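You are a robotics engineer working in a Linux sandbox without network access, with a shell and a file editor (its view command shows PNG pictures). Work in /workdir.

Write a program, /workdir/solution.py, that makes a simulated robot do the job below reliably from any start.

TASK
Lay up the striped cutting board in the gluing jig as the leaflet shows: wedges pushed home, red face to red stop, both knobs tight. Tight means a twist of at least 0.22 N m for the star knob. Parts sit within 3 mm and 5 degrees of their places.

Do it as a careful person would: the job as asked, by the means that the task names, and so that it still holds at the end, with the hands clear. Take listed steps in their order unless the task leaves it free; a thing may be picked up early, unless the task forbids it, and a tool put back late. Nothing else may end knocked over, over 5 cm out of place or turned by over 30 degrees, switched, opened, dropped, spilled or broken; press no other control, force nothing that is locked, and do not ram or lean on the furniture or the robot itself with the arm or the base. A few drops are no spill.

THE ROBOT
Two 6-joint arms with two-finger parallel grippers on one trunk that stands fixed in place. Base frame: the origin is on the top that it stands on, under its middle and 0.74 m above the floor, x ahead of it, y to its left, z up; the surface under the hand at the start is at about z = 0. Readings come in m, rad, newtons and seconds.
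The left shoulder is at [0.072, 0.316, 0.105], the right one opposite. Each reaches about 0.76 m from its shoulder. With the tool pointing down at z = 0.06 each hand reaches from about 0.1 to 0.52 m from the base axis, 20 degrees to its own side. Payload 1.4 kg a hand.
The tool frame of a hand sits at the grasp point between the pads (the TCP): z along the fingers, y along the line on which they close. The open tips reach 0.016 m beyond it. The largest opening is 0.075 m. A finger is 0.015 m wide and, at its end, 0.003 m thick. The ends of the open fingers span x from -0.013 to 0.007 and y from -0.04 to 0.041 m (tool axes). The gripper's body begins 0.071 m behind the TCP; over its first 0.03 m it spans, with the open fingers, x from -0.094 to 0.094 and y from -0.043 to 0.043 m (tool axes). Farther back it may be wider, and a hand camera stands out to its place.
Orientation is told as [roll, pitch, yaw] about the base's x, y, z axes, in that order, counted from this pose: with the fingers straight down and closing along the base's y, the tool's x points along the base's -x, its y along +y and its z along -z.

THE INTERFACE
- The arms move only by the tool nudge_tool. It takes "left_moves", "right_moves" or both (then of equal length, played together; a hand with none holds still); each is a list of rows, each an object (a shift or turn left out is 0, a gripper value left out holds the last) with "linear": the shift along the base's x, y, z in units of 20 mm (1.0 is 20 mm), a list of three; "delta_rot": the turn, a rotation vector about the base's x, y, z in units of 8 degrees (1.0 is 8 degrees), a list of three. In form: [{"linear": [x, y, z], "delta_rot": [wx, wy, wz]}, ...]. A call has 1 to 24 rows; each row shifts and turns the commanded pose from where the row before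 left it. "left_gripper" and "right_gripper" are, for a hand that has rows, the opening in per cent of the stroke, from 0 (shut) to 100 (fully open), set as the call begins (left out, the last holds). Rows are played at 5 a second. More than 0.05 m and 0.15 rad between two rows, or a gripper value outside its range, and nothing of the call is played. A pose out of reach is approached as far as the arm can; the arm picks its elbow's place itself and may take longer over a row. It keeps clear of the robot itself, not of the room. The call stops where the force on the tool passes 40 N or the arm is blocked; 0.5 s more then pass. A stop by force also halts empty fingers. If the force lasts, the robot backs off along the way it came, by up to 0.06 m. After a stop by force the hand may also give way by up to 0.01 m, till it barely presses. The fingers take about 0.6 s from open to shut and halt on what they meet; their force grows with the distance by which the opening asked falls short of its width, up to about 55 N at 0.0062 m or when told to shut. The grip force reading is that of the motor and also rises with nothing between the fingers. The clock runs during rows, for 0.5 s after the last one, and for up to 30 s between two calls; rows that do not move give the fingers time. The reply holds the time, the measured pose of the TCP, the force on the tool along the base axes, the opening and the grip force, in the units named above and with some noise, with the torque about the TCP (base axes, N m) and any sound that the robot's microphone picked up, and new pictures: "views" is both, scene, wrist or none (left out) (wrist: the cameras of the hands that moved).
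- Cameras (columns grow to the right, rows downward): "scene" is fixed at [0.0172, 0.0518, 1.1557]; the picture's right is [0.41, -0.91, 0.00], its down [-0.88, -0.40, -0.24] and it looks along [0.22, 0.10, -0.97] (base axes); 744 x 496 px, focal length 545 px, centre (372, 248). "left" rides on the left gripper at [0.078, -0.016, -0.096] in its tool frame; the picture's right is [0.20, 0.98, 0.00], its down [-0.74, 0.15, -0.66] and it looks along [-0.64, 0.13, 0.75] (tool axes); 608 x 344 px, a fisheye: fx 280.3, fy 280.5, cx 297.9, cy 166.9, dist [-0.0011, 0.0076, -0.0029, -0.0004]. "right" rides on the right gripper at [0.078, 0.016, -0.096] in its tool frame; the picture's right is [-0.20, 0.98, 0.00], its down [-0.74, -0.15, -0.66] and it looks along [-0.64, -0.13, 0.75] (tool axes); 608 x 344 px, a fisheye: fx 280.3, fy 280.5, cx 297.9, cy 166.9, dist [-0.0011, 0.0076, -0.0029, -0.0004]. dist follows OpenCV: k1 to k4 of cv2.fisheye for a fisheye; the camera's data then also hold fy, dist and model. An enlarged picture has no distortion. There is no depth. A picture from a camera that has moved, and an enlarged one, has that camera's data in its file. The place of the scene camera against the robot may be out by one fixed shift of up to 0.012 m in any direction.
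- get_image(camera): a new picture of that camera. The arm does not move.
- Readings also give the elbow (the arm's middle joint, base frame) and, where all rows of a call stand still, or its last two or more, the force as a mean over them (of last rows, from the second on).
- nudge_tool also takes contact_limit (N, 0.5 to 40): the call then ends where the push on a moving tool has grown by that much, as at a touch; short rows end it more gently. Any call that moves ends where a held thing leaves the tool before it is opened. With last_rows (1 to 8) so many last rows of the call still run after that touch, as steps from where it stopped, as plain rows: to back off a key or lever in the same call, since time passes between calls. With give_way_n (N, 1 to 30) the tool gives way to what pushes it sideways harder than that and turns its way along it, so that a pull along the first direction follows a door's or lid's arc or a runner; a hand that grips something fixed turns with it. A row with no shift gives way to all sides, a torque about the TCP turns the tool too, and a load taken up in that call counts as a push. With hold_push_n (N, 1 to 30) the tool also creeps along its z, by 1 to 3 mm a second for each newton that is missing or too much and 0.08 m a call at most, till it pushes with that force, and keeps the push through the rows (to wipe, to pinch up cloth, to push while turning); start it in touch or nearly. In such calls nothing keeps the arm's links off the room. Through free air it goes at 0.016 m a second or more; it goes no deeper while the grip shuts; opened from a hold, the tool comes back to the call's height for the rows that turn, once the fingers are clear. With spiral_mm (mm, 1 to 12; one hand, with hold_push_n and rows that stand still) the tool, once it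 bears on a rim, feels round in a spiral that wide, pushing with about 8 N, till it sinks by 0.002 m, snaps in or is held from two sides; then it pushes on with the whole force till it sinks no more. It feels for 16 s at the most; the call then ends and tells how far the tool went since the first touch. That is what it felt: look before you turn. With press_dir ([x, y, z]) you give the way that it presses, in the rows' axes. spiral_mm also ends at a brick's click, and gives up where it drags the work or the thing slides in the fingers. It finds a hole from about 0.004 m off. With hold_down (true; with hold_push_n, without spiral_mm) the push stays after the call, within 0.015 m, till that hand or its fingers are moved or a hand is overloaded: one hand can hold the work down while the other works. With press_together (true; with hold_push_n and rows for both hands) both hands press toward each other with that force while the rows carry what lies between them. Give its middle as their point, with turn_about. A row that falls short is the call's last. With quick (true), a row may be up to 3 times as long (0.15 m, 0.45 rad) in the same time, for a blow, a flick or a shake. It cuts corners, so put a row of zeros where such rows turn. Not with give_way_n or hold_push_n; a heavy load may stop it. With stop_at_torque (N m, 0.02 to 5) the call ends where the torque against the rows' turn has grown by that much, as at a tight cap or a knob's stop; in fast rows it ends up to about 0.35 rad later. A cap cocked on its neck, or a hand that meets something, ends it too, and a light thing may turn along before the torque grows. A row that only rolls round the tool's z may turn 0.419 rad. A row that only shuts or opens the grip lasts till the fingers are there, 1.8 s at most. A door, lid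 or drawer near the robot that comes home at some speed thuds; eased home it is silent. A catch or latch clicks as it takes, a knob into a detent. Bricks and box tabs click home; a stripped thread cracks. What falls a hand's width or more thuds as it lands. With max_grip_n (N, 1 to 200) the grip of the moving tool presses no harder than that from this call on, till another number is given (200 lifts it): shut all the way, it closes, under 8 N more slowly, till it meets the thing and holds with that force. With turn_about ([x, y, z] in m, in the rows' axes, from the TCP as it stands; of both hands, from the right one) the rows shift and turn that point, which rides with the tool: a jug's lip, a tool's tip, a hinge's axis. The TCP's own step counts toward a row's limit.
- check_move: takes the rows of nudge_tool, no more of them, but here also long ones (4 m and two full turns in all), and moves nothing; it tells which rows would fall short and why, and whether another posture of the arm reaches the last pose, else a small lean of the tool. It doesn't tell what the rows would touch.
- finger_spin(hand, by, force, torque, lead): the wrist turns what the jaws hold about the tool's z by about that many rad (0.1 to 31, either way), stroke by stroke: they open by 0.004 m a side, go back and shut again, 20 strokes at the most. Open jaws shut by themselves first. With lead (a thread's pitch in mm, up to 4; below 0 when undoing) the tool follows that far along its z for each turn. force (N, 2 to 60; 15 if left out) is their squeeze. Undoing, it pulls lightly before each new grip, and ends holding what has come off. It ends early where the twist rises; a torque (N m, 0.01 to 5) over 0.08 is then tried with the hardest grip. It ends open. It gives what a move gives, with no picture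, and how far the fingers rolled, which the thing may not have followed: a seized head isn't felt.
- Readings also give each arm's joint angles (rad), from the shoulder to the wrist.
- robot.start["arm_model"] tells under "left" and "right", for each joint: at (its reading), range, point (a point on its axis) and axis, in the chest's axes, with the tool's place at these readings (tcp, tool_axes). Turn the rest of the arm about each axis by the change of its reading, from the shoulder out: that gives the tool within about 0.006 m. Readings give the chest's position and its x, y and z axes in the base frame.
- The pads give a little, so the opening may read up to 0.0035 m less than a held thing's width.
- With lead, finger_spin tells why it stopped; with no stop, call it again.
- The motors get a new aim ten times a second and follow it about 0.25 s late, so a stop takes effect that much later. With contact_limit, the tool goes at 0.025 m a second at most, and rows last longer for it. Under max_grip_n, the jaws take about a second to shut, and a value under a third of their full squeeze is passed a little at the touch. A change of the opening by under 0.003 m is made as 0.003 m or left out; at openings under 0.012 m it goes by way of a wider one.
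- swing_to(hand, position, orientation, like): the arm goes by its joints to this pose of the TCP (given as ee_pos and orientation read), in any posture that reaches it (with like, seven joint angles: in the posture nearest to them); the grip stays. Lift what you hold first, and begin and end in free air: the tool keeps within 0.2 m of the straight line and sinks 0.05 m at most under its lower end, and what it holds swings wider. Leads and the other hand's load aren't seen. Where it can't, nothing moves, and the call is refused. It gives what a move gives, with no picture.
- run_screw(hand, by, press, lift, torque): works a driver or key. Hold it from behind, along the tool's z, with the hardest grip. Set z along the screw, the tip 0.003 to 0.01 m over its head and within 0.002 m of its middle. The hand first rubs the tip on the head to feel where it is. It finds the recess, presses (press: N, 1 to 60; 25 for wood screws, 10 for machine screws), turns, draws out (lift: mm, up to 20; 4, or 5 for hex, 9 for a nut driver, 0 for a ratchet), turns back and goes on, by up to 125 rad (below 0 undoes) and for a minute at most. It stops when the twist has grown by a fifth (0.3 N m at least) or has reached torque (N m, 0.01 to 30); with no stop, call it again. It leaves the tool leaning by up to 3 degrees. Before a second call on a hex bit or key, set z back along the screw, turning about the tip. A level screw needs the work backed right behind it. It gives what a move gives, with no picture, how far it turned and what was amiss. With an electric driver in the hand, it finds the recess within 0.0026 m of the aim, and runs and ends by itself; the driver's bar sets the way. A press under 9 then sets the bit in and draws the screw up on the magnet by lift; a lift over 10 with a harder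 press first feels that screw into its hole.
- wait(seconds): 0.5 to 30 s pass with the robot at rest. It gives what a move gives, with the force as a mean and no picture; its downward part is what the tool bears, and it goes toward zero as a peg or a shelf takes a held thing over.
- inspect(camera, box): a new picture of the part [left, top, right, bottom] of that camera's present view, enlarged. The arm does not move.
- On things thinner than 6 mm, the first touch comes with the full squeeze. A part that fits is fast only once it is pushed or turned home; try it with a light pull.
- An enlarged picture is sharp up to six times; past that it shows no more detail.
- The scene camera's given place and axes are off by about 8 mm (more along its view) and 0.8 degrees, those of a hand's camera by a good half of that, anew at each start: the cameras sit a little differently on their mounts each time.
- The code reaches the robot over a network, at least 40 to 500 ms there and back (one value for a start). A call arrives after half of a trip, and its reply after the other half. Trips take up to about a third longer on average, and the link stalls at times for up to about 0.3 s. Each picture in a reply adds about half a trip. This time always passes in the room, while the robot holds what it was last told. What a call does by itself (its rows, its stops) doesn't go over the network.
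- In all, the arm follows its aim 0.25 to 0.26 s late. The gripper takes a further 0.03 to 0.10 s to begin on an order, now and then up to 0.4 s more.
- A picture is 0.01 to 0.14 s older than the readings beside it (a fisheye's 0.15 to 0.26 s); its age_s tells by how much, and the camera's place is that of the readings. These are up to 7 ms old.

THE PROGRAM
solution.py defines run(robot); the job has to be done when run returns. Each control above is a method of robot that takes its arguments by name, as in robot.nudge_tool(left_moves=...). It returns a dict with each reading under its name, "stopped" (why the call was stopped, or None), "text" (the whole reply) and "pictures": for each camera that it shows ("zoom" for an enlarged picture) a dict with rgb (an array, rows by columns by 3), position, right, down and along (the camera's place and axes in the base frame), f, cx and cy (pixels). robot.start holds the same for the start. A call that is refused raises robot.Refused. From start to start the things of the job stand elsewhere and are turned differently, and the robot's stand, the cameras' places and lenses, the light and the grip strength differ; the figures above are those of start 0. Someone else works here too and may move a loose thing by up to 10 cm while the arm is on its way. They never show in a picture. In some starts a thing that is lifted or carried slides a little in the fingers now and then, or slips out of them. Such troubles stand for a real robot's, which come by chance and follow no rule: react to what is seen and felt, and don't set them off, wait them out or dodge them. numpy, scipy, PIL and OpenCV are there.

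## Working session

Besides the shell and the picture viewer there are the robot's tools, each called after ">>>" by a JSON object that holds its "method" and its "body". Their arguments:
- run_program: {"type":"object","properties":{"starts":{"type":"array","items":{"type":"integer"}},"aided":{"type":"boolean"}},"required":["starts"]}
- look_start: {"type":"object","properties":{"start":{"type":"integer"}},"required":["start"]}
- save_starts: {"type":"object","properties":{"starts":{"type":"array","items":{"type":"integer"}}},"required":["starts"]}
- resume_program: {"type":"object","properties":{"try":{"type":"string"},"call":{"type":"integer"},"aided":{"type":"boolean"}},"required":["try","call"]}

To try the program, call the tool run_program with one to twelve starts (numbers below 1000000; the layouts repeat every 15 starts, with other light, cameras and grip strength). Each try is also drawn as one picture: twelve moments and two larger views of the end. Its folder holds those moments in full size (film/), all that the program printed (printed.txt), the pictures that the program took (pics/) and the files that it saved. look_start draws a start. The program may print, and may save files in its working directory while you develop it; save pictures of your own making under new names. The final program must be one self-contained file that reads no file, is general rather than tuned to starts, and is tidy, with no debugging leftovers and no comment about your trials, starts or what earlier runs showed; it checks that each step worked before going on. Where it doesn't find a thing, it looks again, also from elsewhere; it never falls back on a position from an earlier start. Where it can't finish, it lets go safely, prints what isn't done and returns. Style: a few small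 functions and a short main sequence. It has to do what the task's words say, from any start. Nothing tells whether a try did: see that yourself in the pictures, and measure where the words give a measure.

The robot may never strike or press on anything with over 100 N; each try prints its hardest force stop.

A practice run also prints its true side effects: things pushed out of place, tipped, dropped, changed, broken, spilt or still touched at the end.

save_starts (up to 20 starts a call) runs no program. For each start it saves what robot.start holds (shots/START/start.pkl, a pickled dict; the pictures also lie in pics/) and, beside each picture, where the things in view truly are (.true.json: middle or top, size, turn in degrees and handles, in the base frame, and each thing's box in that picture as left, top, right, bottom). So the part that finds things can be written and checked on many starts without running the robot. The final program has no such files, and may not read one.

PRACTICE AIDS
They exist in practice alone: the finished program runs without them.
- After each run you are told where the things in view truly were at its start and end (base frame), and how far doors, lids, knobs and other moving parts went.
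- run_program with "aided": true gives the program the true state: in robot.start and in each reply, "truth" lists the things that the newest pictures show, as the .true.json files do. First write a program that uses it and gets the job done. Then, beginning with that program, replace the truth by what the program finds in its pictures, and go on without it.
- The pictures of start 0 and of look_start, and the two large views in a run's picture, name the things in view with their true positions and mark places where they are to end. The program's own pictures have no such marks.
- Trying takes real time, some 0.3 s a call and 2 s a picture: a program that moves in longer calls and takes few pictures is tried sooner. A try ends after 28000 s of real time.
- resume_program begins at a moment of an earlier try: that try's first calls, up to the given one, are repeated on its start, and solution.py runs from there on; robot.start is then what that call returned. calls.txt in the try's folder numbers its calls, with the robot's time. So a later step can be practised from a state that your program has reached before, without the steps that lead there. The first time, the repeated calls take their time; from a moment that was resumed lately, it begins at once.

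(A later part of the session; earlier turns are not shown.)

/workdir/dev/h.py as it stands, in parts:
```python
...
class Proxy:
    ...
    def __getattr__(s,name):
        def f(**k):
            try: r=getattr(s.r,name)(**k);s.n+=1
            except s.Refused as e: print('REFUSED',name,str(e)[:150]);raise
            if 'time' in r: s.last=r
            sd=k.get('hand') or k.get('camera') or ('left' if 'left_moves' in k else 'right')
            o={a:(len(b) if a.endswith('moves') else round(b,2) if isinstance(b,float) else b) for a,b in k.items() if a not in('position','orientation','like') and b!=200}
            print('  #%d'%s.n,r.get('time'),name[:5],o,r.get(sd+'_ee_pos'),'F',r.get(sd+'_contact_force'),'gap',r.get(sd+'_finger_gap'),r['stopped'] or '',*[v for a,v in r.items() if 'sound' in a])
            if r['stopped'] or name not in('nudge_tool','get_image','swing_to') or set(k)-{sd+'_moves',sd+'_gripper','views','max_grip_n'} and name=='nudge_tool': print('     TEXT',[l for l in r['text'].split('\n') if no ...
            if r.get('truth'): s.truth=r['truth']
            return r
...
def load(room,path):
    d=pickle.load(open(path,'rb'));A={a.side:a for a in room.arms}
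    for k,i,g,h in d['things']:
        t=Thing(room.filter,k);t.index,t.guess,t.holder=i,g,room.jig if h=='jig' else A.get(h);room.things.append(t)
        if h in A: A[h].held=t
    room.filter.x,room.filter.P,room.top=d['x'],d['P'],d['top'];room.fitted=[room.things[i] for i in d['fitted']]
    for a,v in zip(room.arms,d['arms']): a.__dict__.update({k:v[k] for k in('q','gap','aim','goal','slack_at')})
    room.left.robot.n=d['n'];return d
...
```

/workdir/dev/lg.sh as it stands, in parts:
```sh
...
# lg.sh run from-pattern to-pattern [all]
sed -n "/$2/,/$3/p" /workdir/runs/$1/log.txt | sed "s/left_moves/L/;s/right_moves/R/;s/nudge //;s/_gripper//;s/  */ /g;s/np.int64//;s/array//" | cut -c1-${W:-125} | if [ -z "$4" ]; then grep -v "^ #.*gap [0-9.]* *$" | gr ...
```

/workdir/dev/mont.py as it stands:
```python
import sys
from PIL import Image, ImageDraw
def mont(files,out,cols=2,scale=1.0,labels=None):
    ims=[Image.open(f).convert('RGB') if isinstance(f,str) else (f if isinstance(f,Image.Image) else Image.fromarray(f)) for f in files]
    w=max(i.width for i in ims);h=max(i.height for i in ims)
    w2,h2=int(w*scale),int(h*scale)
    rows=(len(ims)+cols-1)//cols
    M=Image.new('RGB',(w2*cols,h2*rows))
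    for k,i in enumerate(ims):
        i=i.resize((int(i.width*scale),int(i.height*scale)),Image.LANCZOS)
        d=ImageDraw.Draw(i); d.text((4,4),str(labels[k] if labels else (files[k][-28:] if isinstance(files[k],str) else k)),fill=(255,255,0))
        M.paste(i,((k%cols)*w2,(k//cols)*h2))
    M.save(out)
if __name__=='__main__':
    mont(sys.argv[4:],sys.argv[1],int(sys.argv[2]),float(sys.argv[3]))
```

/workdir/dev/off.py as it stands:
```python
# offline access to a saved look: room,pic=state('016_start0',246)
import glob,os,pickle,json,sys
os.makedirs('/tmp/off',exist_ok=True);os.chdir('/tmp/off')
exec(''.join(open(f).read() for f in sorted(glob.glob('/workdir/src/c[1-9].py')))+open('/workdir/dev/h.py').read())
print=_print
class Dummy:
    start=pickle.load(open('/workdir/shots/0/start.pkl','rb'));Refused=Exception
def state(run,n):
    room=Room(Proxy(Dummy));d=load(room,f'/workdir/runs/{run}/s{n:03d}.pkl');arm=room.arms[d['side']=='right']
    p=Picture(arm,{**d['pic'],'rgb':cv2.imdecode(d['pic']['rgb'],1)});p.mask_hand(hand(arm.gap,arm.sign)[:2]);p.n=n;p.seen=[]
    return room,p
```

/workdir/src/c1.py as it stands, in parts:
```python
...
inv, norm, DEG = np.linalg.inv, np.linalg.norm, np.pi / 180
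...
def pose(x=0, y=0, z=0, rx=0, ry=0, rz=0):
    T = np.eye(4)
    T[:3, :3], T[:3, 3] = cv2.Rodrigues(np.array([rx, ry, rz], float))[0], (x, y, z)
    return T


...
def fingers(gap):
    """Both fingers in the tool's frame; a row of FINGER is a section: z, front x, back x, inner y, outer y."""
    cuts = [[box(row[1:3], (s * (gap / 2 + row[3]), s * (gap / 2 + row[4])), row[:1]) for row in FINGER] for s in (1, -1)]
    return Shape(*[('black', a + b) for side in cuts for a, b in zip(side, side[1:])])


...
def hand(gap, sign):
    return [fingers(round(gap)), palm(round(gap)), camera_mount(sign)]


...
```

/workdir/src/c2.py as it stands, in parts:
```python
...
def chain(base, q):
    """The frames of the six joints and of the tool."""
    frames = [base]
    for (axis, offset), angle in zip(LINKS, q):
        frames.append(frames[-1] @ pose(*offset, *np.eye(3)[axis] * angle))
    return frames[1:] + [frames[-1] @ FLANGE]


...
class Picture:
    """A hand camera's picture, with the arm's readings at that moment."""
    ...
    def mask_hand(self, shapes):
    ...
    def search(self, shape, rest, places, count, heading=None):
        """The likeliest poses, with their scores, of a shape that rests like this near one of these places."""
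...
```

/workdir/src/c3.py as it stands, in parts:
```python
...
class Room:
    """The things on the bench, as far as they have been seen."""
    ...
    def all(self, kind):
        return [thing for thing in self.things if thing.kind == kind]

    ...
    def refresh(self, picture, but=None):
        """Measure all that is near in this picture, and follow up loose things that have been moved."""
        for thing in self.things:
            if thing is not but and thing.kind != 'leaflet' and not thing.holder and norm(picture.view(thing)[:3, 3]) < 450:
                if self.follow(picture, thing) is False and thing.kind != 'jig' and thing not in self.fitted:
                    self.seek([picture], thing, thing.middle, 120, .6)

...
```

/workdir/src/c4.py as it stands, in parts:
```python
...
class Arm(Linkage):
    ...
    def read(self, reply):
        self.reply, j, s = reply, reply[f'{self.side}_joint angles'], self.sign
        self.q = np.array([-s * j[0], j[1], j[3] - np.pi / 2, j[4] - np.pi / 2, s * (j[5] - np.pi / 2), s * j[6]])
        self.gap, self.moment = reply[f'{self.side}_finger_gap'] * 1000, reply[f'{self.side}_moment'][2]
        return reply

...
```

View /workdir/dev/m1.png

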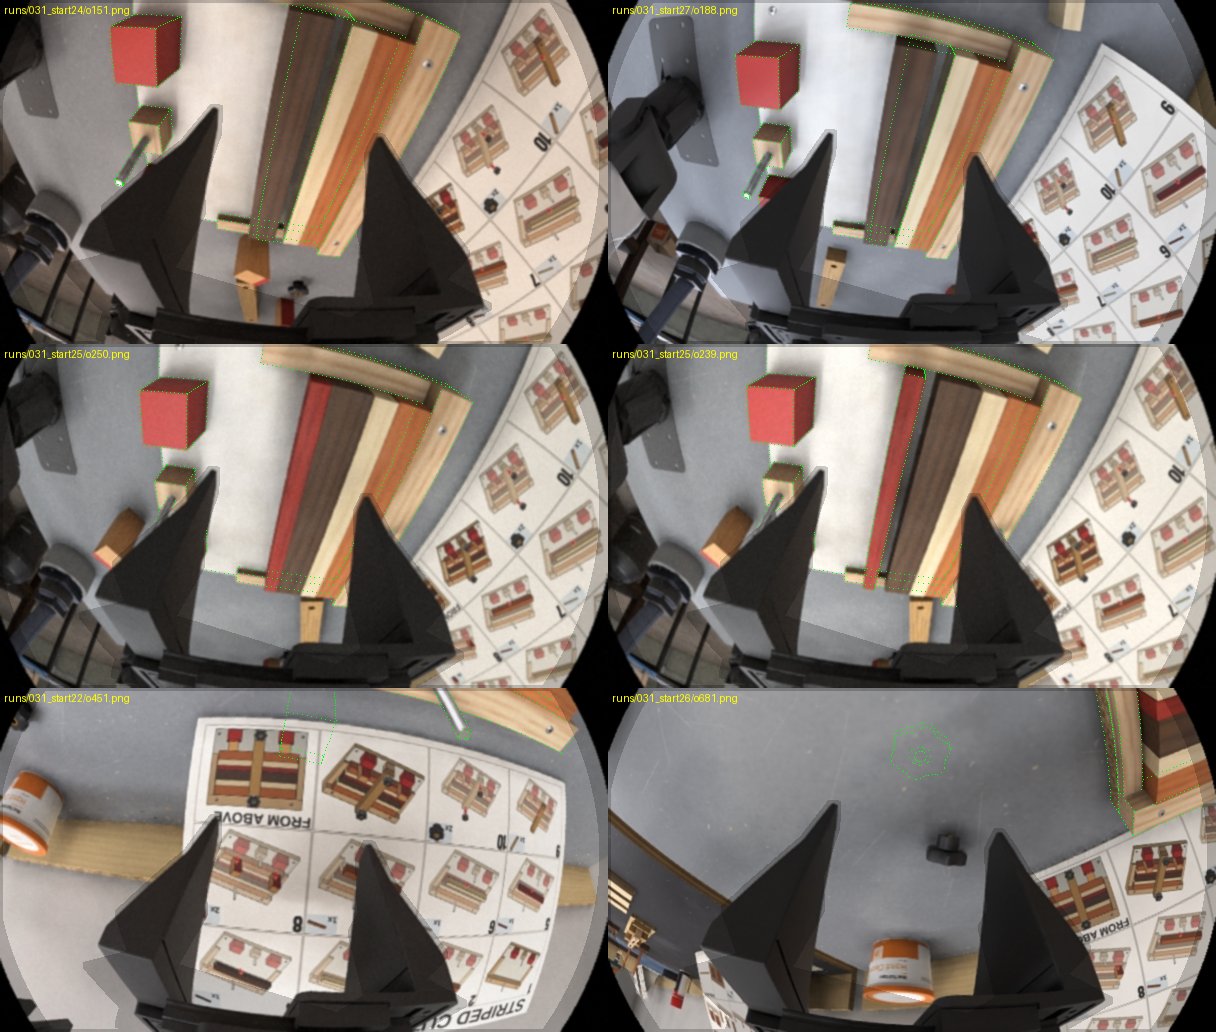

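```bash
cd /workdir; n=$(grep -n "=== fit knob" runs/031_start26/log.txt | tail -1 | cut -d: -f1); tail -n +$n runs/031_start26/log.txt | sed "s/left_moves/L/;s/right_moves/R/;s/nudge //;s/_gripper//;s/  */ /g;s/np.int64//;s/array//" | cut -c1-135 | head -62 | tail -48; cat > dev/fr.py <<'E'
exec(open('/workdir/dev/off.py').read())
for run in sorted(glob.glob('/workdir/runs/03[01]*')):
  C=pickle.load(open(run+'/cmd.pkl','rb'));out=[]
  for j in range(6):
    X,Y=[],[]
    for n,side,q0,aims,q,droop,held in C:
        if side!='left' or held or n<40: continue
        path=np.r_[[q0],aims][:,j];d=path[-1]-path[max(-len(path),-4)]
        if abs(d)<3*DEG or np.sign(path[-1]-path[-2])!=np.sign(d): continue
        fr=chain(pose(),q);r=np.hypot(*(fr[4][:2,3]+fr[2][:2,3]*.6))/500 if j==1 else np.hypot(*(fr[4]-fr[2])[:2,3])/250
        X.append((np.sign(d),np.sign(d)*r,1));Y.append((aims[-1][j]-q[j])/DEG)
    X,Y=np.array(X),np.array(Y)
    if j not in(1,2): X=X[:,[0,2]]
    c=np.linalg.lstsq(X,Y,rcond=None)[0];out.append('%s±%.2f'%(c,(Y-X@c).std()))
  print(run[-2:],*out)
E
OMP_NUM_THREADS=1 python3 dev/fr.py | sed 's/  */ /g'
```

```text
 measure#645 tub True share 0.61 moved [-0.63 0.69 0.9 -0.03 0.1 -0.06]
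 measure#645 knob True share 0.85 moved [-0.07 -0.68 0.54 0.01 0.01 0.09]
< approach cpu 0.6 ('cost 28.1', 'right', ([ 1.74, 0. , 23.85, 0. , 10. , 0. ]), np.float64(65.2))
 #646 1420.6 {'R': 5, 'right': 86.93} [0.551, -0.1632, 0.0533] F [-4.1, -1.1, -1.0] gap 0.0648 
 #647 1421.9 {'R': 3} [0.5519, -0.1648, 0.0503] F [0.8, 2.0, 2.1] gap 0.0648 
 miss [-0.61 2.12 4.93] [ 0.38 -0.25 0.08] dq [ 0.17 -0.37 -0.49 0.48 0.25 -0.1 ]
 #648 1423.2 {'R': 3} [0.5542, -0.1668, 0.049] F [2.7, 1.2, 2.6] gap 0.0648 
 #649 1424.5 {'R': 3} [0.5531, -0.1673, 0.0452] F [-7.2, -2.9, -0.9] gap 0.0648 
 settled 3 [ 1.24 -0.51 1. 0.35 -0.2 0.39]
 #650 1426.6 {'R': 7} [0.5523, -0.1674, 0.0197] F [5.0, 3.2, 2.0] gap 0.0648 
 miss [-0.14 -0.67 -1.81] [ 0.16 0.26 -0.22] dq [-0.14 0.24 -0.12 0.07 0.25 -0.08]
 #651 1428.8 {'R': 5, 'right': 0.0} [0.5524, -0.1676, 0.0194] F [3.3, 2.4, -0.1] gap 0.037 
 #652 1431.7 {'R': 11} [0.5519, -0.1685, 0.0906] F [8.8, 4.4, 1.4] gap 0.037 
 miss [ -0.71 -1.21 -11.2 ] [-0.32 1.32 -0.05] dq [-0.16 0.98 0.57 -0.21 0.23 0.1 ]
> check_hold right 
 #653 1432.6 {'R': 1, 'views': 'wrist'} [0.5519, -0.1685, 0.0906] F [7.8, 4.0, 2.9] gap 0.037 
 measure#653 knob True share 0.96 moved [-0.34 -0.74 1.04 0.26 0.32 0.13]
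< check_hold cpu 0.1 [ 0.49 0.83 20.5 -0.25 9.68 -0.15]
< pick cpu 0.7 
> put_down right knob 
> free_spot right knob 
< free_spot cpu 1.5 
 #654 1435.2 swing {'hand': 'right'} [0.5517, -0.1688, 0.0895] F [-1.6, -0.6, -0.2] gap 0.037 
 #655 1440.8 {'R': 24} [0.4204, -0.0785, 0.0861] F [7.6, 2.3, 0.4] gap 0.037 
 #656 1442.5 {'R': 5} [0.4188, -0.0639, 0.0918] F [6.5, 1.5, 0.7] gap 0.037 
> check_hold right
 #657 1443.4 {'R': 1, 'views': 'wrist'} [0.4187, -0.0638, 0.0919] F [6.3, 0.9, 0.7] gap 0.037 
 measure#657 knob True share 1.00 moved [-0.28 -0.01 0.08 0.09 0.84 0.05]
< check_hold cpu 0.1 [ 0.47 0.87 20.42 -0.33 8.83 -0.2 ]
 measure#657 jig True share 1.00 moved [-1.09 2.37 3.3 0.27 -0.25 0.22]
 measure#657 tub True share 0.64 moved [-1.52 -0.92 3.9 0.01 0.48 0.28]
 #658 1447.6 {'R': 16} [0.4206, -0.0623, 0.0251] F [-1.2, -1.1, 1.3] gap 0.037 
 miss [ 0.51 -1.76 2.8 ] [-0.02 -0.51 -0.21] dq [-0.16 -0.77 0.62 -0.32 -0.24 -0.07]
> release right 
 #659 1449.5 {'R': 5, 'right': 70.67} [0.4199, -0.0623, 0.0236] F [-2.9, -2.0, 0.1] gap 0.053 
 #660 1450.4 swing {'hand': 'right'} [0.4202, -0.0627, 0.0241] F [-0.2, -0.7, 0.6] gap 0.053 
 #661 1453.6 {'R': 12} [0.4189, -0.0635, 0.1062] F [-0.4, 0.0, -2.4] gap 0.053 
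 miss [-0.48 -0.1 -6.56] [-0.3 0.94 0.02] dq [-0.02 0.84 0.19 -0.03 0.12 0.04]
 #662 1455.5 {'R': 5, 'right': 100.0} [0.4189, -0.0637, 0.1074] F [1.4, 0.6, -2.0] gap 0.075 
< release cpu 0.0 
< put_down cpu 1.8 
> pick knob 
> approach knob 
 #663 1456.4 swing {'hand': 'right'} [0.4187, -0.0634, 0.1067] F [-0.2, 0.3, -0.3] gap 0.075 
 #664 1462.0 {'R': 24} [0.2503, -0.5658, 0.2839] F [3.6, -0.5, 3.6] gap 0.075 
 #665 1463.9 {'R': 6} [0.189, -0.5906, 0.3135] F [3.6, 0.0, 3.2] gap 0.075 
 #666 1465.6 {'L': 5, 'left': 100.0} [0.1898, 0.5925, 0.313] F [-0.9, -0.7, -1.1] gap 0.075 
 #667 1466.5 swing {'hand': 'left'} [0.19, 0.5923, 0.313] F [0.8, 0.2, -0.5] gap 0.075 
16 [0.25 0. ]±0.09 [-0.01 1.31 -0.2 ]±0.17 [ 1.37 -0.52 -0.07]±0.20 [ 0.48 -0.07]±0.20 [0.64 0.12]±0.14 [0.75 0.1 ]±0.13
17 [0.27 0.01]±0.17 [ 0.67 0.33 -0.2 ]±0.25 [ 2.39 -1.57 -0.07]±0.38 [ 0.6 -0.04]±0.25 [0.62 0.12]±0.09 [ 0.71 -0.04]±0.16
18 [0.25 0.02]±0.13 [ 1.15 -0.19 -0.15]±0.30 [ 2.9 -2.18 -0.1 ]±0.50 [ 0.57 -0.02]±0.31 [0.65 0.13]±0.08 [0.55 0. ]±0.19
19 [ 0.14 -0.02]±0.20 [ 0.05 1.27 -0.13]±0.23 [ 2.55 -1.63 -0.2 ]±0.38 [0.68 0.03]±0.40 [0.66 0.13]±0.15 [0.58 0.04]±0.20
20 [0.28 0.06]±0.20 [ 0.54 0.69 -0.09]±0.17 [ 1.11 -0.3 -0.22]±0.26 [0.5 0.01]±0.22 [0.73 0.06]±0.00 [0.6 0.02]±0.16
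21 [ 0.08 -0.04]±0.21 [-0.37 1.8 -0.24]±0.22 [-2.03 2.73 -0.08]±0.47 [ 0.62 -0.05]±0.33 [0.68 0.28]±0.07 [0.6 0.03]±0.26
22 [0.27 0.02]±0.17 [ 0.13 1.16 -0.09]±0.31 [ 0.37 0.48 -0.2 ]±0.40 [0.55 0.01]±0.29 [0.59 0.02]±0.20 [ 0.68 -0.02]±0.18
23 [0. 0.14]±0.15 [-0.35 1.8 -0.24]±0.22 [ 3.32 -2.27 -0.19]±0.38 [0.61 0.08]±0.26 [ 0.3 -0.3]±0.09 [ 0.6 -0.01]±0.15
24 [0.2 0. ]±0.18 [ 0.32 0.98 -0.16]±0.19 [ 2.88 -2.04 -0.07]±0.30 [0.65 0.02]±0.17 [0.73 0.2 ]±0.06 [0.6 0.07]±0.17
25 [0.18 0.06]±0.19 [ 0.52 0.65 -0.1 ]±0.46 [ 2.84 -2.21 -0.08]±0.53 [ 0.51 -0.1 ]±0.29 [0.69 0.08]±0.16 [ 0.62 -0.05]±0.24
26 [0.18 0.01]±0.16 [ 0.2 0.94 -0.11]±0.26 [-1.43 2.24 -0.05]±0.37 [ 0.69 -0.06]±0.43 [0.73 0.15]±0.20 [ 0.88 -0.29]±0.65
27 [0.18 0.05]±0.27 [-0.34 1.84 -0.18]±0.23 [ 0.01 0.98 -0.31]±0.40 [ 0.56 -0.03]±0.22 [0.7 0.06]±0.11 [0.55 0.05]±0.20
28 [0.14 0.01]±0.16 [ 0.53 0.6 -0.04]±0.18 [-0.21 1.09 -0.19]±0.27 [ 0.74 -0.06]±0.24 [ 0.37 -0.37]±0.03 [0.54 0.02]±0.15
29 [0.15 0.01]±0.10 [ 0.32 0.86 -0.15]±0.42 [ 0.27 0.48 -0.12]±0.45 [ 0.59 -0.05]±0.43 [0.64 0.06]±0.07 [0.59 0.07]±0.11
```

```bash
cd /workdir; cat > dev/t8.py <<'E'
exec(open('/workdir/dev/off.py').read())
for f in sorted(glob.glob('/workdir/runs/031_start26/s6[4-7]*.pkl')):
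    n=int(f[-7:-4]);room,pic=state('031_start26',n);T=pickle.load(open(f,'rb'))['truth']
    k=room.all('knob')[0]
    if n==657: room.refresh(pic)
    print(n,k.middle,[(t['centre'],t['tilt']) for t in T if 'knob' in t['name']])
E
OMP_NUM_THREADS=1 python3 dev/t8.py; grep -n "knob" runs/030_start16/log.txt | grep -v thing | sed 's/  */ /g' | cut -c1-110 | tail -12
```

```text
643 [ 553.17 -172.2    11.2 ] [([0.552, -0.17, 0.012], 0), ([0.247, 0.23, 0.084], 0)]
645 [ 552.36 -173.11   11.13] [([0.552, -0.17, 0.012], 0), ([0.247, 0.23, 0.084], 0)]
653 [ 552.32 -173.14   82.4 ] [([0.553, -0.173, 0.083], 4), ([0.247, 0.23, 0.084], 0)]
    measure#657 jig True share 1.00 moved [ 1.66  1.04  3.81  0.29 -0.42  0.  ]
    measure#657 tub True share 0.68 moved [-1.53 -0.96  3.9   0.01  0.48  0.28]
657 [419.08 -66.34  80.47] [([0.419, -0.065, 0.084], 3), ([0.247, 0.23, 0.084], 0)]
670 [420.91 -66.49  13.29] [([0.431, -0.073, 0.015], 52), ([0.247, 0.23, 0.084], 0)]
672 [420.91 -66.49  13.29] [([0.431, -0.073, 0.015], 52), ([0.247, 0.23, 0.084], 0)]
677 [331.46 -43.5   12.01] [([0.431, -0.073, 0.015], 52), ([0.247, 0.23, 0.084], 0)]
679 [331.46 -43.5   12.01] [([0.431, -0.073, 0.015], 52), ([0.247, 0.23, 0.084], 0)]
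346: measure#97 knob False share 0.11 moved [0. 0. 0. 0. 0. 0.]
347: seek #97 knob 0.43 [ 76.29 -193.6 ] -76
434: measure#136 knob True share 1.00 moved [-0.35 -0.36 0.09 -0.02 0.01 0.04]
435: measure#136 knob False share 0.02 moved [-0. 0. -0. 0. 0. 0.]
436: seek #136 knob 0.20 [ 89.85 -215.59] 43
444: measure#138 knob True share 0.92 moved [-0.02 -0.05 -0.01 0.01 -0.03 -0.01]
445: measure#138 knob False share 0.04 moved [ 0. 0. -0. 0. 0. 0.]
446: seek #138 knob 0.18 [ 94.35 -244.45] 1
474: measure#147 knob False share 0.00 moved [0. 0. 0. 0. 0. 0.]
475: seek #147 knob 0.43 [561.06 -60.81] 44
476: measure#147 knob False share 0.00 moved [0. 0. 0. 0. 0. 0.]
477: seek #147 knob 0.21 [ 229.77 -126.84] 34
```

```bash
cd /workdir; sed -n '/> survey/,/< survey/p' runs/031_start22/log.txt | grep -v "^  #.*L\|swing" | sed "s/left_moves/L/;s/right_moves/R/;s/nudge //;s/  */ /g" | grep -v "^ #.*'[LR]': [0-9]*}" | grep -v "miss\|fingers" | grep -E "#(2[5-9]|3[0-9]|4[0-9]|5[0-9]) |seek|fail" | cut -c1-110 | head -70; python3 dev/mont.py dev/m1.png 3 .66 $(ls runs/031_start22/o0[0-4]*.png | head -12)
```

```text
 seek #6 jig 0.79 [467.54 127.36] -44
 #25 53.1 {'L': 1, 'views': 'wrist'} [0.1904, 0.5919, 0.3147] F [1.7, -0.8, 0.8] gap 0.0749 
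 seek #9 leaflet 0.52 [620.29 62.9 ] -46
 #28 60.8 {'R': 1, 'views': 'wrist'} [0.2655, -0.0011, 0.3335] F [4.4, -0.9, 3.3] gap 0.0749 
 again #28 jig 0.14 [436.25 96.77] -12
 #31 65.2 {'R': 1, 'views': 'wrist'} [0.2679, -0.0598, 0.3125] F [1.4, 0.9, 3.0] gap 0.0749 
 again #31 jig 0.25 [376.59 238.37] -114
 #35 77.0 {'R': 1, 'views': 'wrist'} [0.3474, -0.161, 0.3122] F [0.2, -2.3, -3.4] gap 0.0749 
 again #35 jig 0.25 [372.82 212.63] 24
 seek #6 walnut 0.87 [167.99 21.92] 51
 again #28 walnut 0.42 [237.28 -40.56] 42
 again #31 walnut 0.35 [142.82 31.53] -138
 again #35 walnut 0.41 [253.89 -24.19] 41
 seek #9 caul 0.78 [246.98 -53.39] 46
 again #28 caul 0.38 [238.55 -38.97] -142
 again #31 caul 0.47 [225.33 -50.92] 39
 again #31 jig 0.25 [316.35 321.19] -175
 again #35 caul 0.30 [309.86 41.44] -138
 again #35 jig 0.26 [399.88 230.77] 3
 seek #16 padauk 0.82 [284.08 491.3 ] 19
 measure#25 padauk True share 0.99 moved [ 0.29 -1.01 0.12 -0.08 0.06 0.03]
 again #28 padauk 0.25 [196.79 477.66] 39
 again #35 padauk 0.24 [253.63 620.32] 15
 seek #9 maple 0.97 [708.22 347.18] -134
 again #31 maple 0.30 [669.12 249.05] 38
 again #35 maple 0.35 [606.68 322.02] 136
 seek #9 maple 0.52 [214.75 270.5 ] -130
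 again #28 maple 0.09 [265.89 311.84] -37
 again #31 maple 0.17 [157.86 228.97] -118
 again #35 maple 0.30 [255.83 343.08] 142
 seek #35 cherry 0.91 [754.91 489.02] -131
 measure#35 cherry True share 0.90 moved [44.56 -3. -6.92 -0.47 -0.3 0.84]
 fail #6 cherry 2.07 [649.39 400.5 ] -128
 fail #6 cherry 21.93 [612.18 538.86] 147
 again #28 cherry 0.77 [676.21 428.8 ] 52
 measure#28 cherry True share 0.72 moved [-1.64 3.9 3.76 0.09 0.36 -0.3 ]
 measure#35 cherry True share 0.87 moved [-1.15 -0.79 -2.02 -0.23 -0.14 -0.05]
 seek #22 cherry 0.85 [570.32 596.8 ] -39
 measure#28 cherry True share 0.61 moved [-0.6 -2.07 -8.02 -0.55 0.17 -0.06]
 measure#35 cherry False share 0.39 moved [-0.32 0.41 1.54 0.09 0.01 0.02]
 seek #9 tub 0.32 [ 29.29 348.43] -104
 fail #9 tub 0.00 [ 29.12 348.44] -104
 seek #9 tub 0.31 [-51.92 391.99] -119
 measure#25 tub False share 0.05 moved [0. 0. 0. 0. 0. 0.]
 measure#28 tub False share 0.49 moved [-0. 0. 0. 0. 0. 0.]
 seek #9 wedge 0.74 [418.52 -72.36] -17
 measure#35 wedge False share 0.46 moved [0. 0. 0. 0. 0. 0.]
 seek #35 wedge 0.63 [389.63 -99.09] -33
 measure#35 wedge True share 0.92 moved [ 0.65 -1.34 3.82 -0.01 -0.62 5.21]
 measure#35 wedge True share 0.92 moved [ 0.25 0.16 1.03 0.11 -0.16 -0.02]
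 seek #6 knob 0.50 [ 349.67 -264.02] -57
 fail #6 knob 0.00 [ 349.67 -264.02] -57
 seek #9 knob 0.48 [ 249.62 -153.13] -159
 measure#31 knob False share 0.06 moved [ 0. -0. -0. 0. 0. 0.]
 measure#35 knob False share 0.14 moved [ 0. 0. -0. 0. 0. 0.]
 seek #12 knob 0.43 [263.29 300.38] -2
 measure#28 knob False share 0.52 moved [-0. -0. -0. 0. 0. 0.]
```

View /workdir/dev/m1.png

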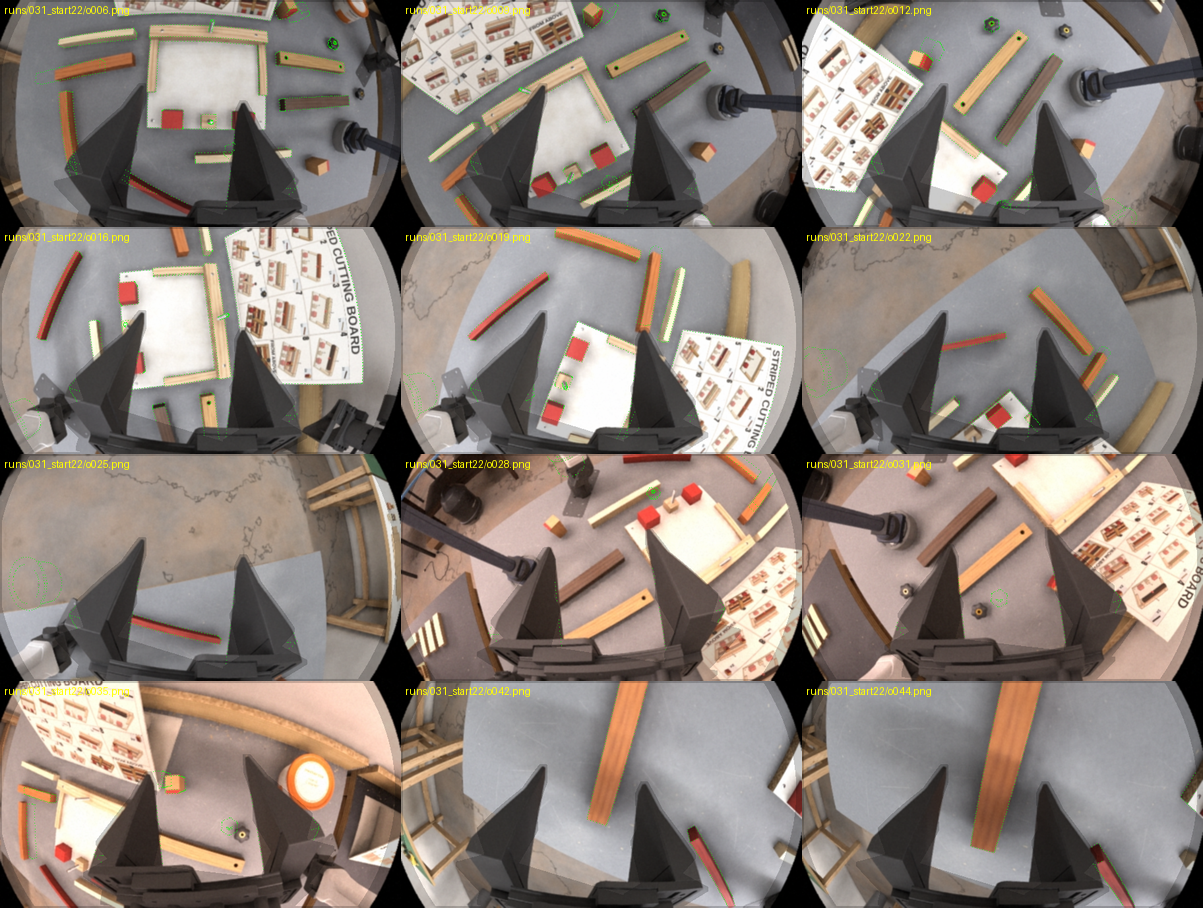

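>>> {"method": "save_starts", "body": {"starts": [100,101,102,103,104,105,106,107,108,109,110,111,112,113,114,115,116,117,118,119]}}

```text
shots/100: start.pkl, pics/000_scene.true.json, pics/000_right.true.json, pics/000_left.true.json
shots/101: start.pkl, pics/000_scene.true.json, pics/000_right.true.json, pics/000_left.true.json
shots/102: start.pkl, pics/000_scene.true.json, pics/000_right.true.json, pics/000_left.true.json
shots/103: start.pkl, pics/000_scene.true.json, pics/000_right.true.json, pics/000_left.true.json
shots/104: start.pkl, pics/000_scene.true.json, pics/000_right.true.json, pics/000_left.true.json
shots/105: start.pkl, pics/000_scene.true.json, pics/000_right.true.json, pics/000_left.true.json
shots/106: start.pkl, pics/000_scene.true.json, pics/000_right.true.json, pics/000_left.true.json
shots/107: start.pkl, pics/000_scene.true.json, pics/000_right.true.json, pics/000_left.true.json
shots/108: start.pkl, pics/000_scene.true.json, pics/000_right.true.json, pics/000_left.true.json
shots/109: start.pkl, pics/000_scene.true.json, pics/000_right.true.json, pics/000_left.true.json
shots/110: start.pkl, pics/000_scene.true.json, pics/000_right.true.json, pics/000_left.true.json
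shots/111: start.pkl, pics/000_scene.true.json, pics/000_right.true.json, pics/000_left.true.json
shots/112: start.pkl, pics/000_scene.true.json, pics/000_right.true.json, pics/000_left.true.json
shots/113: start.pkl, pics/000_scene.true.json, pics/000_right.true.json, pics/000_left.true.json
shots/114: start.pkl, pics/000_scene.true.json, pics/000_right.true.json, pics/000_left.true.json
shots/115: start.pkl, pics/000_scene.true.json, pics/000_right.true.json, pics/000_left.true.json
shots/116: start.pkl, pics/000_scene.true.json, pics/000_right.true.json, pics/000_left.true.json
shots/117: start.pkl, pics/000_scene.true.json, pics/000_right.true.json, pics/000_left.true.json
shots/118: start.pkl, pics/000_scene.true.json, pics/000_right.true.json, pics/000_left.true.json
shots/119: start.pkl, pics/000_scene.true.json, pics/000_right.true.json, pics/000_left.true.json
```

>>> {"method": "save_starts", "body": {"starts": [120,121,122,123,124,125,126,127,128,129,130,131,132,133,134,135,136,137,138,139]}}

```text
shots/120: start.pkl, pics/000_scene.true.json, pics/000_right.true.json, pics/000_left.true.json
shots/121: start.pkl, pics/000_scene.true.json, pics/000_right.true.json, pics/000_left.true.json
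shots/122: start.pkl, pics/000_scene.true.json, pics/000_right.true.json, pics/000_left.true.json
shots/123: start.pkl, pics/000_scene.true.json, pics/000_right.true.json, pics/000_left.true.json
shots/124: start.pkl, pics/000_scene.true.json, pics/000_right.true.json, pics/000_left.true.json
shots/125: start.pkl, pics/000_scene.true.json, pics/000_right.true.json, pics/000_left.true.json
shots/126: start.pkl, pics/000_scene.true.json, pics/000_right.true.json, pics/000_left.true.json
shots/127: start.pkl, pics/000_scene.true.json, pics/000_right.true.json, pics/000_left.true.json
shots/128: start.pkl, pics/000_scene.true.json, pics/000_right.true.json, pics/000_left.true.json
shots/129: start.pkl, pics/000_scene.true.json, pics/000_right.true.json, pics/000_left.true.json
shots/130: start.pkl, pics/000_scene.true.json, pics/000_right.true.json, pics/000_left.true.json
shots/131: start.pkl, pics/000_scene.true.json, pics/000_right.true.json, pics/000_left.true.json
shots/132: start.pkl, pics/000_scene.true.json, pics/000_right.true.json, pics/000_left.true.json
shots/133: start.pkl, pics/000_scene.true.json, pics/000_right.true.json, pics/000_left.true.json
shots/134: start.pkl, pics/000_scene.true.json, pics/000_right.true.json, pics/000_left.true.json
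shots/135: start.pkl, pics/000_scene.true.json, pics/000_right.true.json, pics/000_left.true.json
shots/136: start.pkl, pics/000_scene.true.json, pics/000_right.true.json, pics/000_left.true.json
shots/137: start.pkl, pics/000_scene.true.json, pics/000_right.true.json, pics/000_left.true.json
shots/138: start.pkl, pics/000_scene.true.json, pics/000_right.true.json, pics/000_left.true.json
shots/139: start.pkl, pics/000_scene.true.json, pics/000_right.true.json, pics/000_left.true.json
```

```bash
cd /workdir
cp -r src dev/old/src_b
```

```text
(no output)
```

```bash
cd /workdir; cat > dev/wb.py <<'E'
exec(open('/workdir/dev/off.py').read())
rows=[];ims=[]
for s in list(range(15))+list(range(100,140)):
    st=pickle.load(open(f'/workdir/shots/{s}/start.pkl','rb'))
    class D: start=st;Refused=Exception
    room=Room(Proxy(D))
    for arm in room.arms:
        p=Picture(arm,st['pictures'][arm.side]);c0=p.clear.copy();p.mask_hand([fingers(75)]);f=cv2.erode(((c0>0)&(p.clear==0)).astype(np.uint8),np.ones((25,25)))>0
        p.mask_hand(hand(75,arm.sign)[:2])
        r,g,b=cv2.split(np.log(p.rgb+4));t=np.dstack([r-g,g-b,g]);F=np.median(t[f],axis=0)
        c=t[(p.clear>0)&(abs(t[...,:2]-F[:2])<.12).all(2)&(g>4.2)];B=np.median(c,axis=0)
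        rows.append((s,arm.sign,*F,*B,len(c)/1000,(p.rgb[p.clear>0].max(1)>250).mean()));ims.append(st['pictures'][arm.side]['rgb'])
R=np.array(rows);np.set_printoptions(precision=3)
for n,c in zip('Frg Fgb Fg Brg Bgb Bg n clip'.split(),R[:,2:].T): print(n,np.percentile(c,[0,5,25,50,75,95,100]))
print('B-F',np.percentile(R[:,5:8]-R[:,2:5],[0,5,50,95,100],axis=0).T)
idx=[R[:,2].argmax(),R[:,2].argmin(),R[:,3].argmax(),R[:,3].argmin(),R[:,4].argmax(),R[:,4].argmin(),R[:,9].argmax(),np.argsort(R[:,9])[-2],R[:,7].argmin()]
print(R[idx,:2].T)
cv2.imwrite('/workdir/dev/m1.png',cv2.resize(np.vstack([np.hstack([ims[i] for i in idx[k:k+3]]) for k in(0,3,6)])[...,::-1],None,fx=.62,fy=.62,interpolation=cv2.INTER_AREA))
E
OMP_NUM_THREADS=1 python3 dev/wb.py
```

```text
Frg [-0.072 -0.025  0.012  0.042  0.063  0.112  0.14 ]
Fgb [-0.073 -0.027  0.006  0.028  0.058  0.097  0.106]
Fg [3.525 3.667 3.835 3.933 4.023 4.193 4.297]
Brg [-0.096 -0.055 -0.023  0.002  0.028  0.063  0.08 ]
Bgb [-0.088 -0.048 -0.028  0.004  0.039  0.066  0.083]
Bg [4.499 4.713 4.777 4.858 4.954 5.092 5.159]
n [ 91.79   96.058 106.167 110.815 115.394 124.505 126.874]
clip [0.    0.    0.    0.    0.032 0.08  0.193]
B-F [[-0.095 -0.065 -0.038 -0.011 -0.004]
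 [-0.078 -0.058 -0.034  0.013  0.028]
 [ 0.561  0.782  0.945  1.083  1.14 ]]
[[119. 113. 123. 126. 133. 134. 137. 133. 134.]
 [  1.  -1.  -1.  -1.  -1.   1.   1.  -1.   1.]]
```

View /workdir/dev/m1.png

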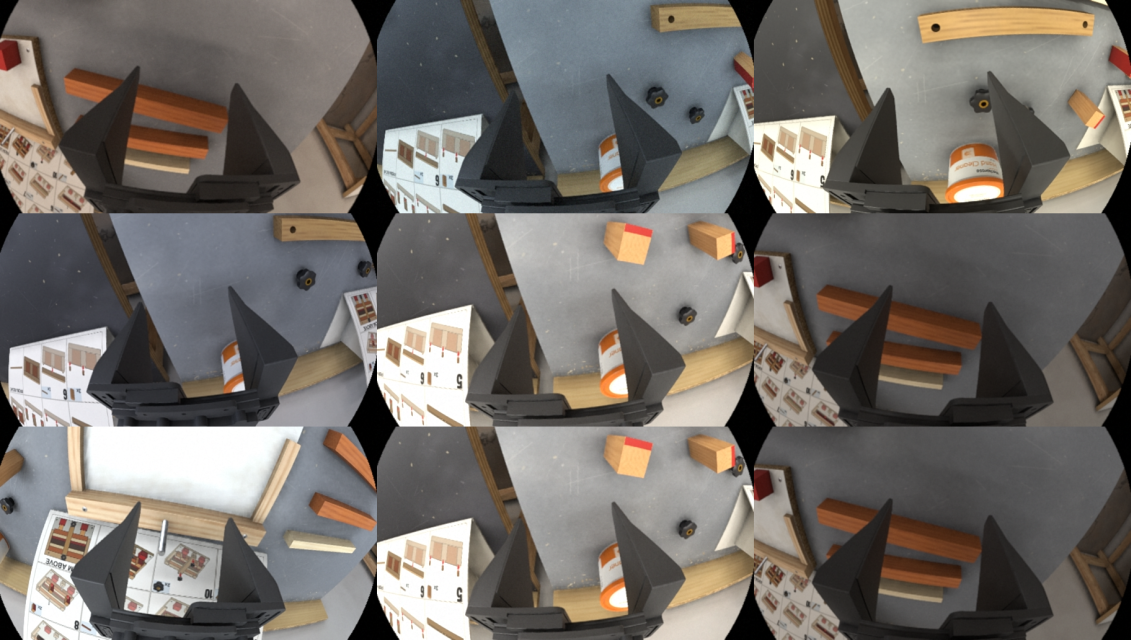

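```bash
cd /workdir; grep -h -A1 "^< approach" runs/03[01]*/log.txt | head -0; for r in runs/03[01]*; do awk '/^=== fit/{k=$3} /gripper.: 0.0/{for(i=1;i<=NF;i++) if($i=="gap" && $(i+1)>0.005) printf "%s:%.1f ", substr(k,1,3), $(i+1)*1000}' $r/log.txt | cut -c1-120; echo; done; python3 - <<'E'
import glob,re,numpy as np
for f in sorted(glob.glob('/workdir/runs/03[01]*/log.txt')):
    last=None
    for l in open(f):
        if l.startswith('< approach'): last=None
        if l.startswith('< check_hold'):
            v=np.array(re.search(r'\[(.*)\]',l).group(1).split(),float)
            if last is not None and (abs(v-last)>[3,1,2.5,1.5,1.5,1]).any(): print(f[-15:-8],last,v)
            last=v
E
```

```text
che:27.2 map:17.3 wal:29.6 wal:29.2 pad:13.3 

che:27.3 map:17.4 wal:29.5 pad:13.3 

che:27.2 map:17.3 wal:29.5 pad:13.2 

che:27.3 map:17.1 wal:29.4 wal:29.4 pad:13.3 

che:27.4 map:17.6 wal:29.5 pad:13.3 

che:27.3 map:17.2 map:17.2 map:17.2 wal:33.0 

che:27.4 map:17.5 map:17.5 wal:29.7 pad:13.2 map:17.5 map:17.2 che:27.4 che:27.4 wed:37.0 wed:29.0 

che:27.5 map:17.6 wal:29.7 

che:27.6 map:17.5 wal:29.5 

che:27.6 map:17.4 map:17.5 wal:29.5 pad:13.4 

che:27.5 map:17.5 wal:29.5 pad:13.5 map:17.5 map:17.5 che:27.5 wed:29.3 wed:29.3 wed:29.3 wed:37.0 wed:29.5 cau:31.8 kno

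che:27.5 map:17.4 wal:29.6 wal:29.4 

che:27.5 map:17.4 wal:29.4 

che:27.4 map:17.4 wal:29.5 

start16 [20.3  -0.41 30.98 -0.05 -0.12  0.22] [21.91  0.52 27.97 -0.43 -1.34 -0.05]
start22 [25.77 -0.74 27.59  0.24 10.59  0.27] [20.71 -0.31 25.66  0.05 10.16  0.17]
start22 [22.51 -0.57 28.21  0.31  0.2   0.03] [20.99 -0.79 31.49  0.61  4.5   0.28]
start25 [-31.33  -2.04  25.68  -0.27  -8.34   0.56] [-3.445e+01 -8.000e-01  2.195e+01  2.100e-01 -1.022e+01  1.000e-02]
start26 [ 1.749e+01 -7.800e-01  3.059e+01  3.000e-02 -1.040e+00  1.800e-01] [17.81 -0.63 31.44 -0.12  0.8   0.09]
start26 [20.54 -1.06 31.29  0.55 -0.64  0.34] [23.16 -1.04 32.65  0.48  1.    0.15]
start26 [ 2.098e+01 -5.000e-01  2.950e+01  1.000e-02 -4.000e-02  7.000e-02] [19.11 -0.39 30.71 -0.08  1.58  0.05]
start28 [18.14 -0.86 31.75 -0.21  0.13  0.24] [22.16 -0.27 29.46  0.1   0.29  0.39]
```

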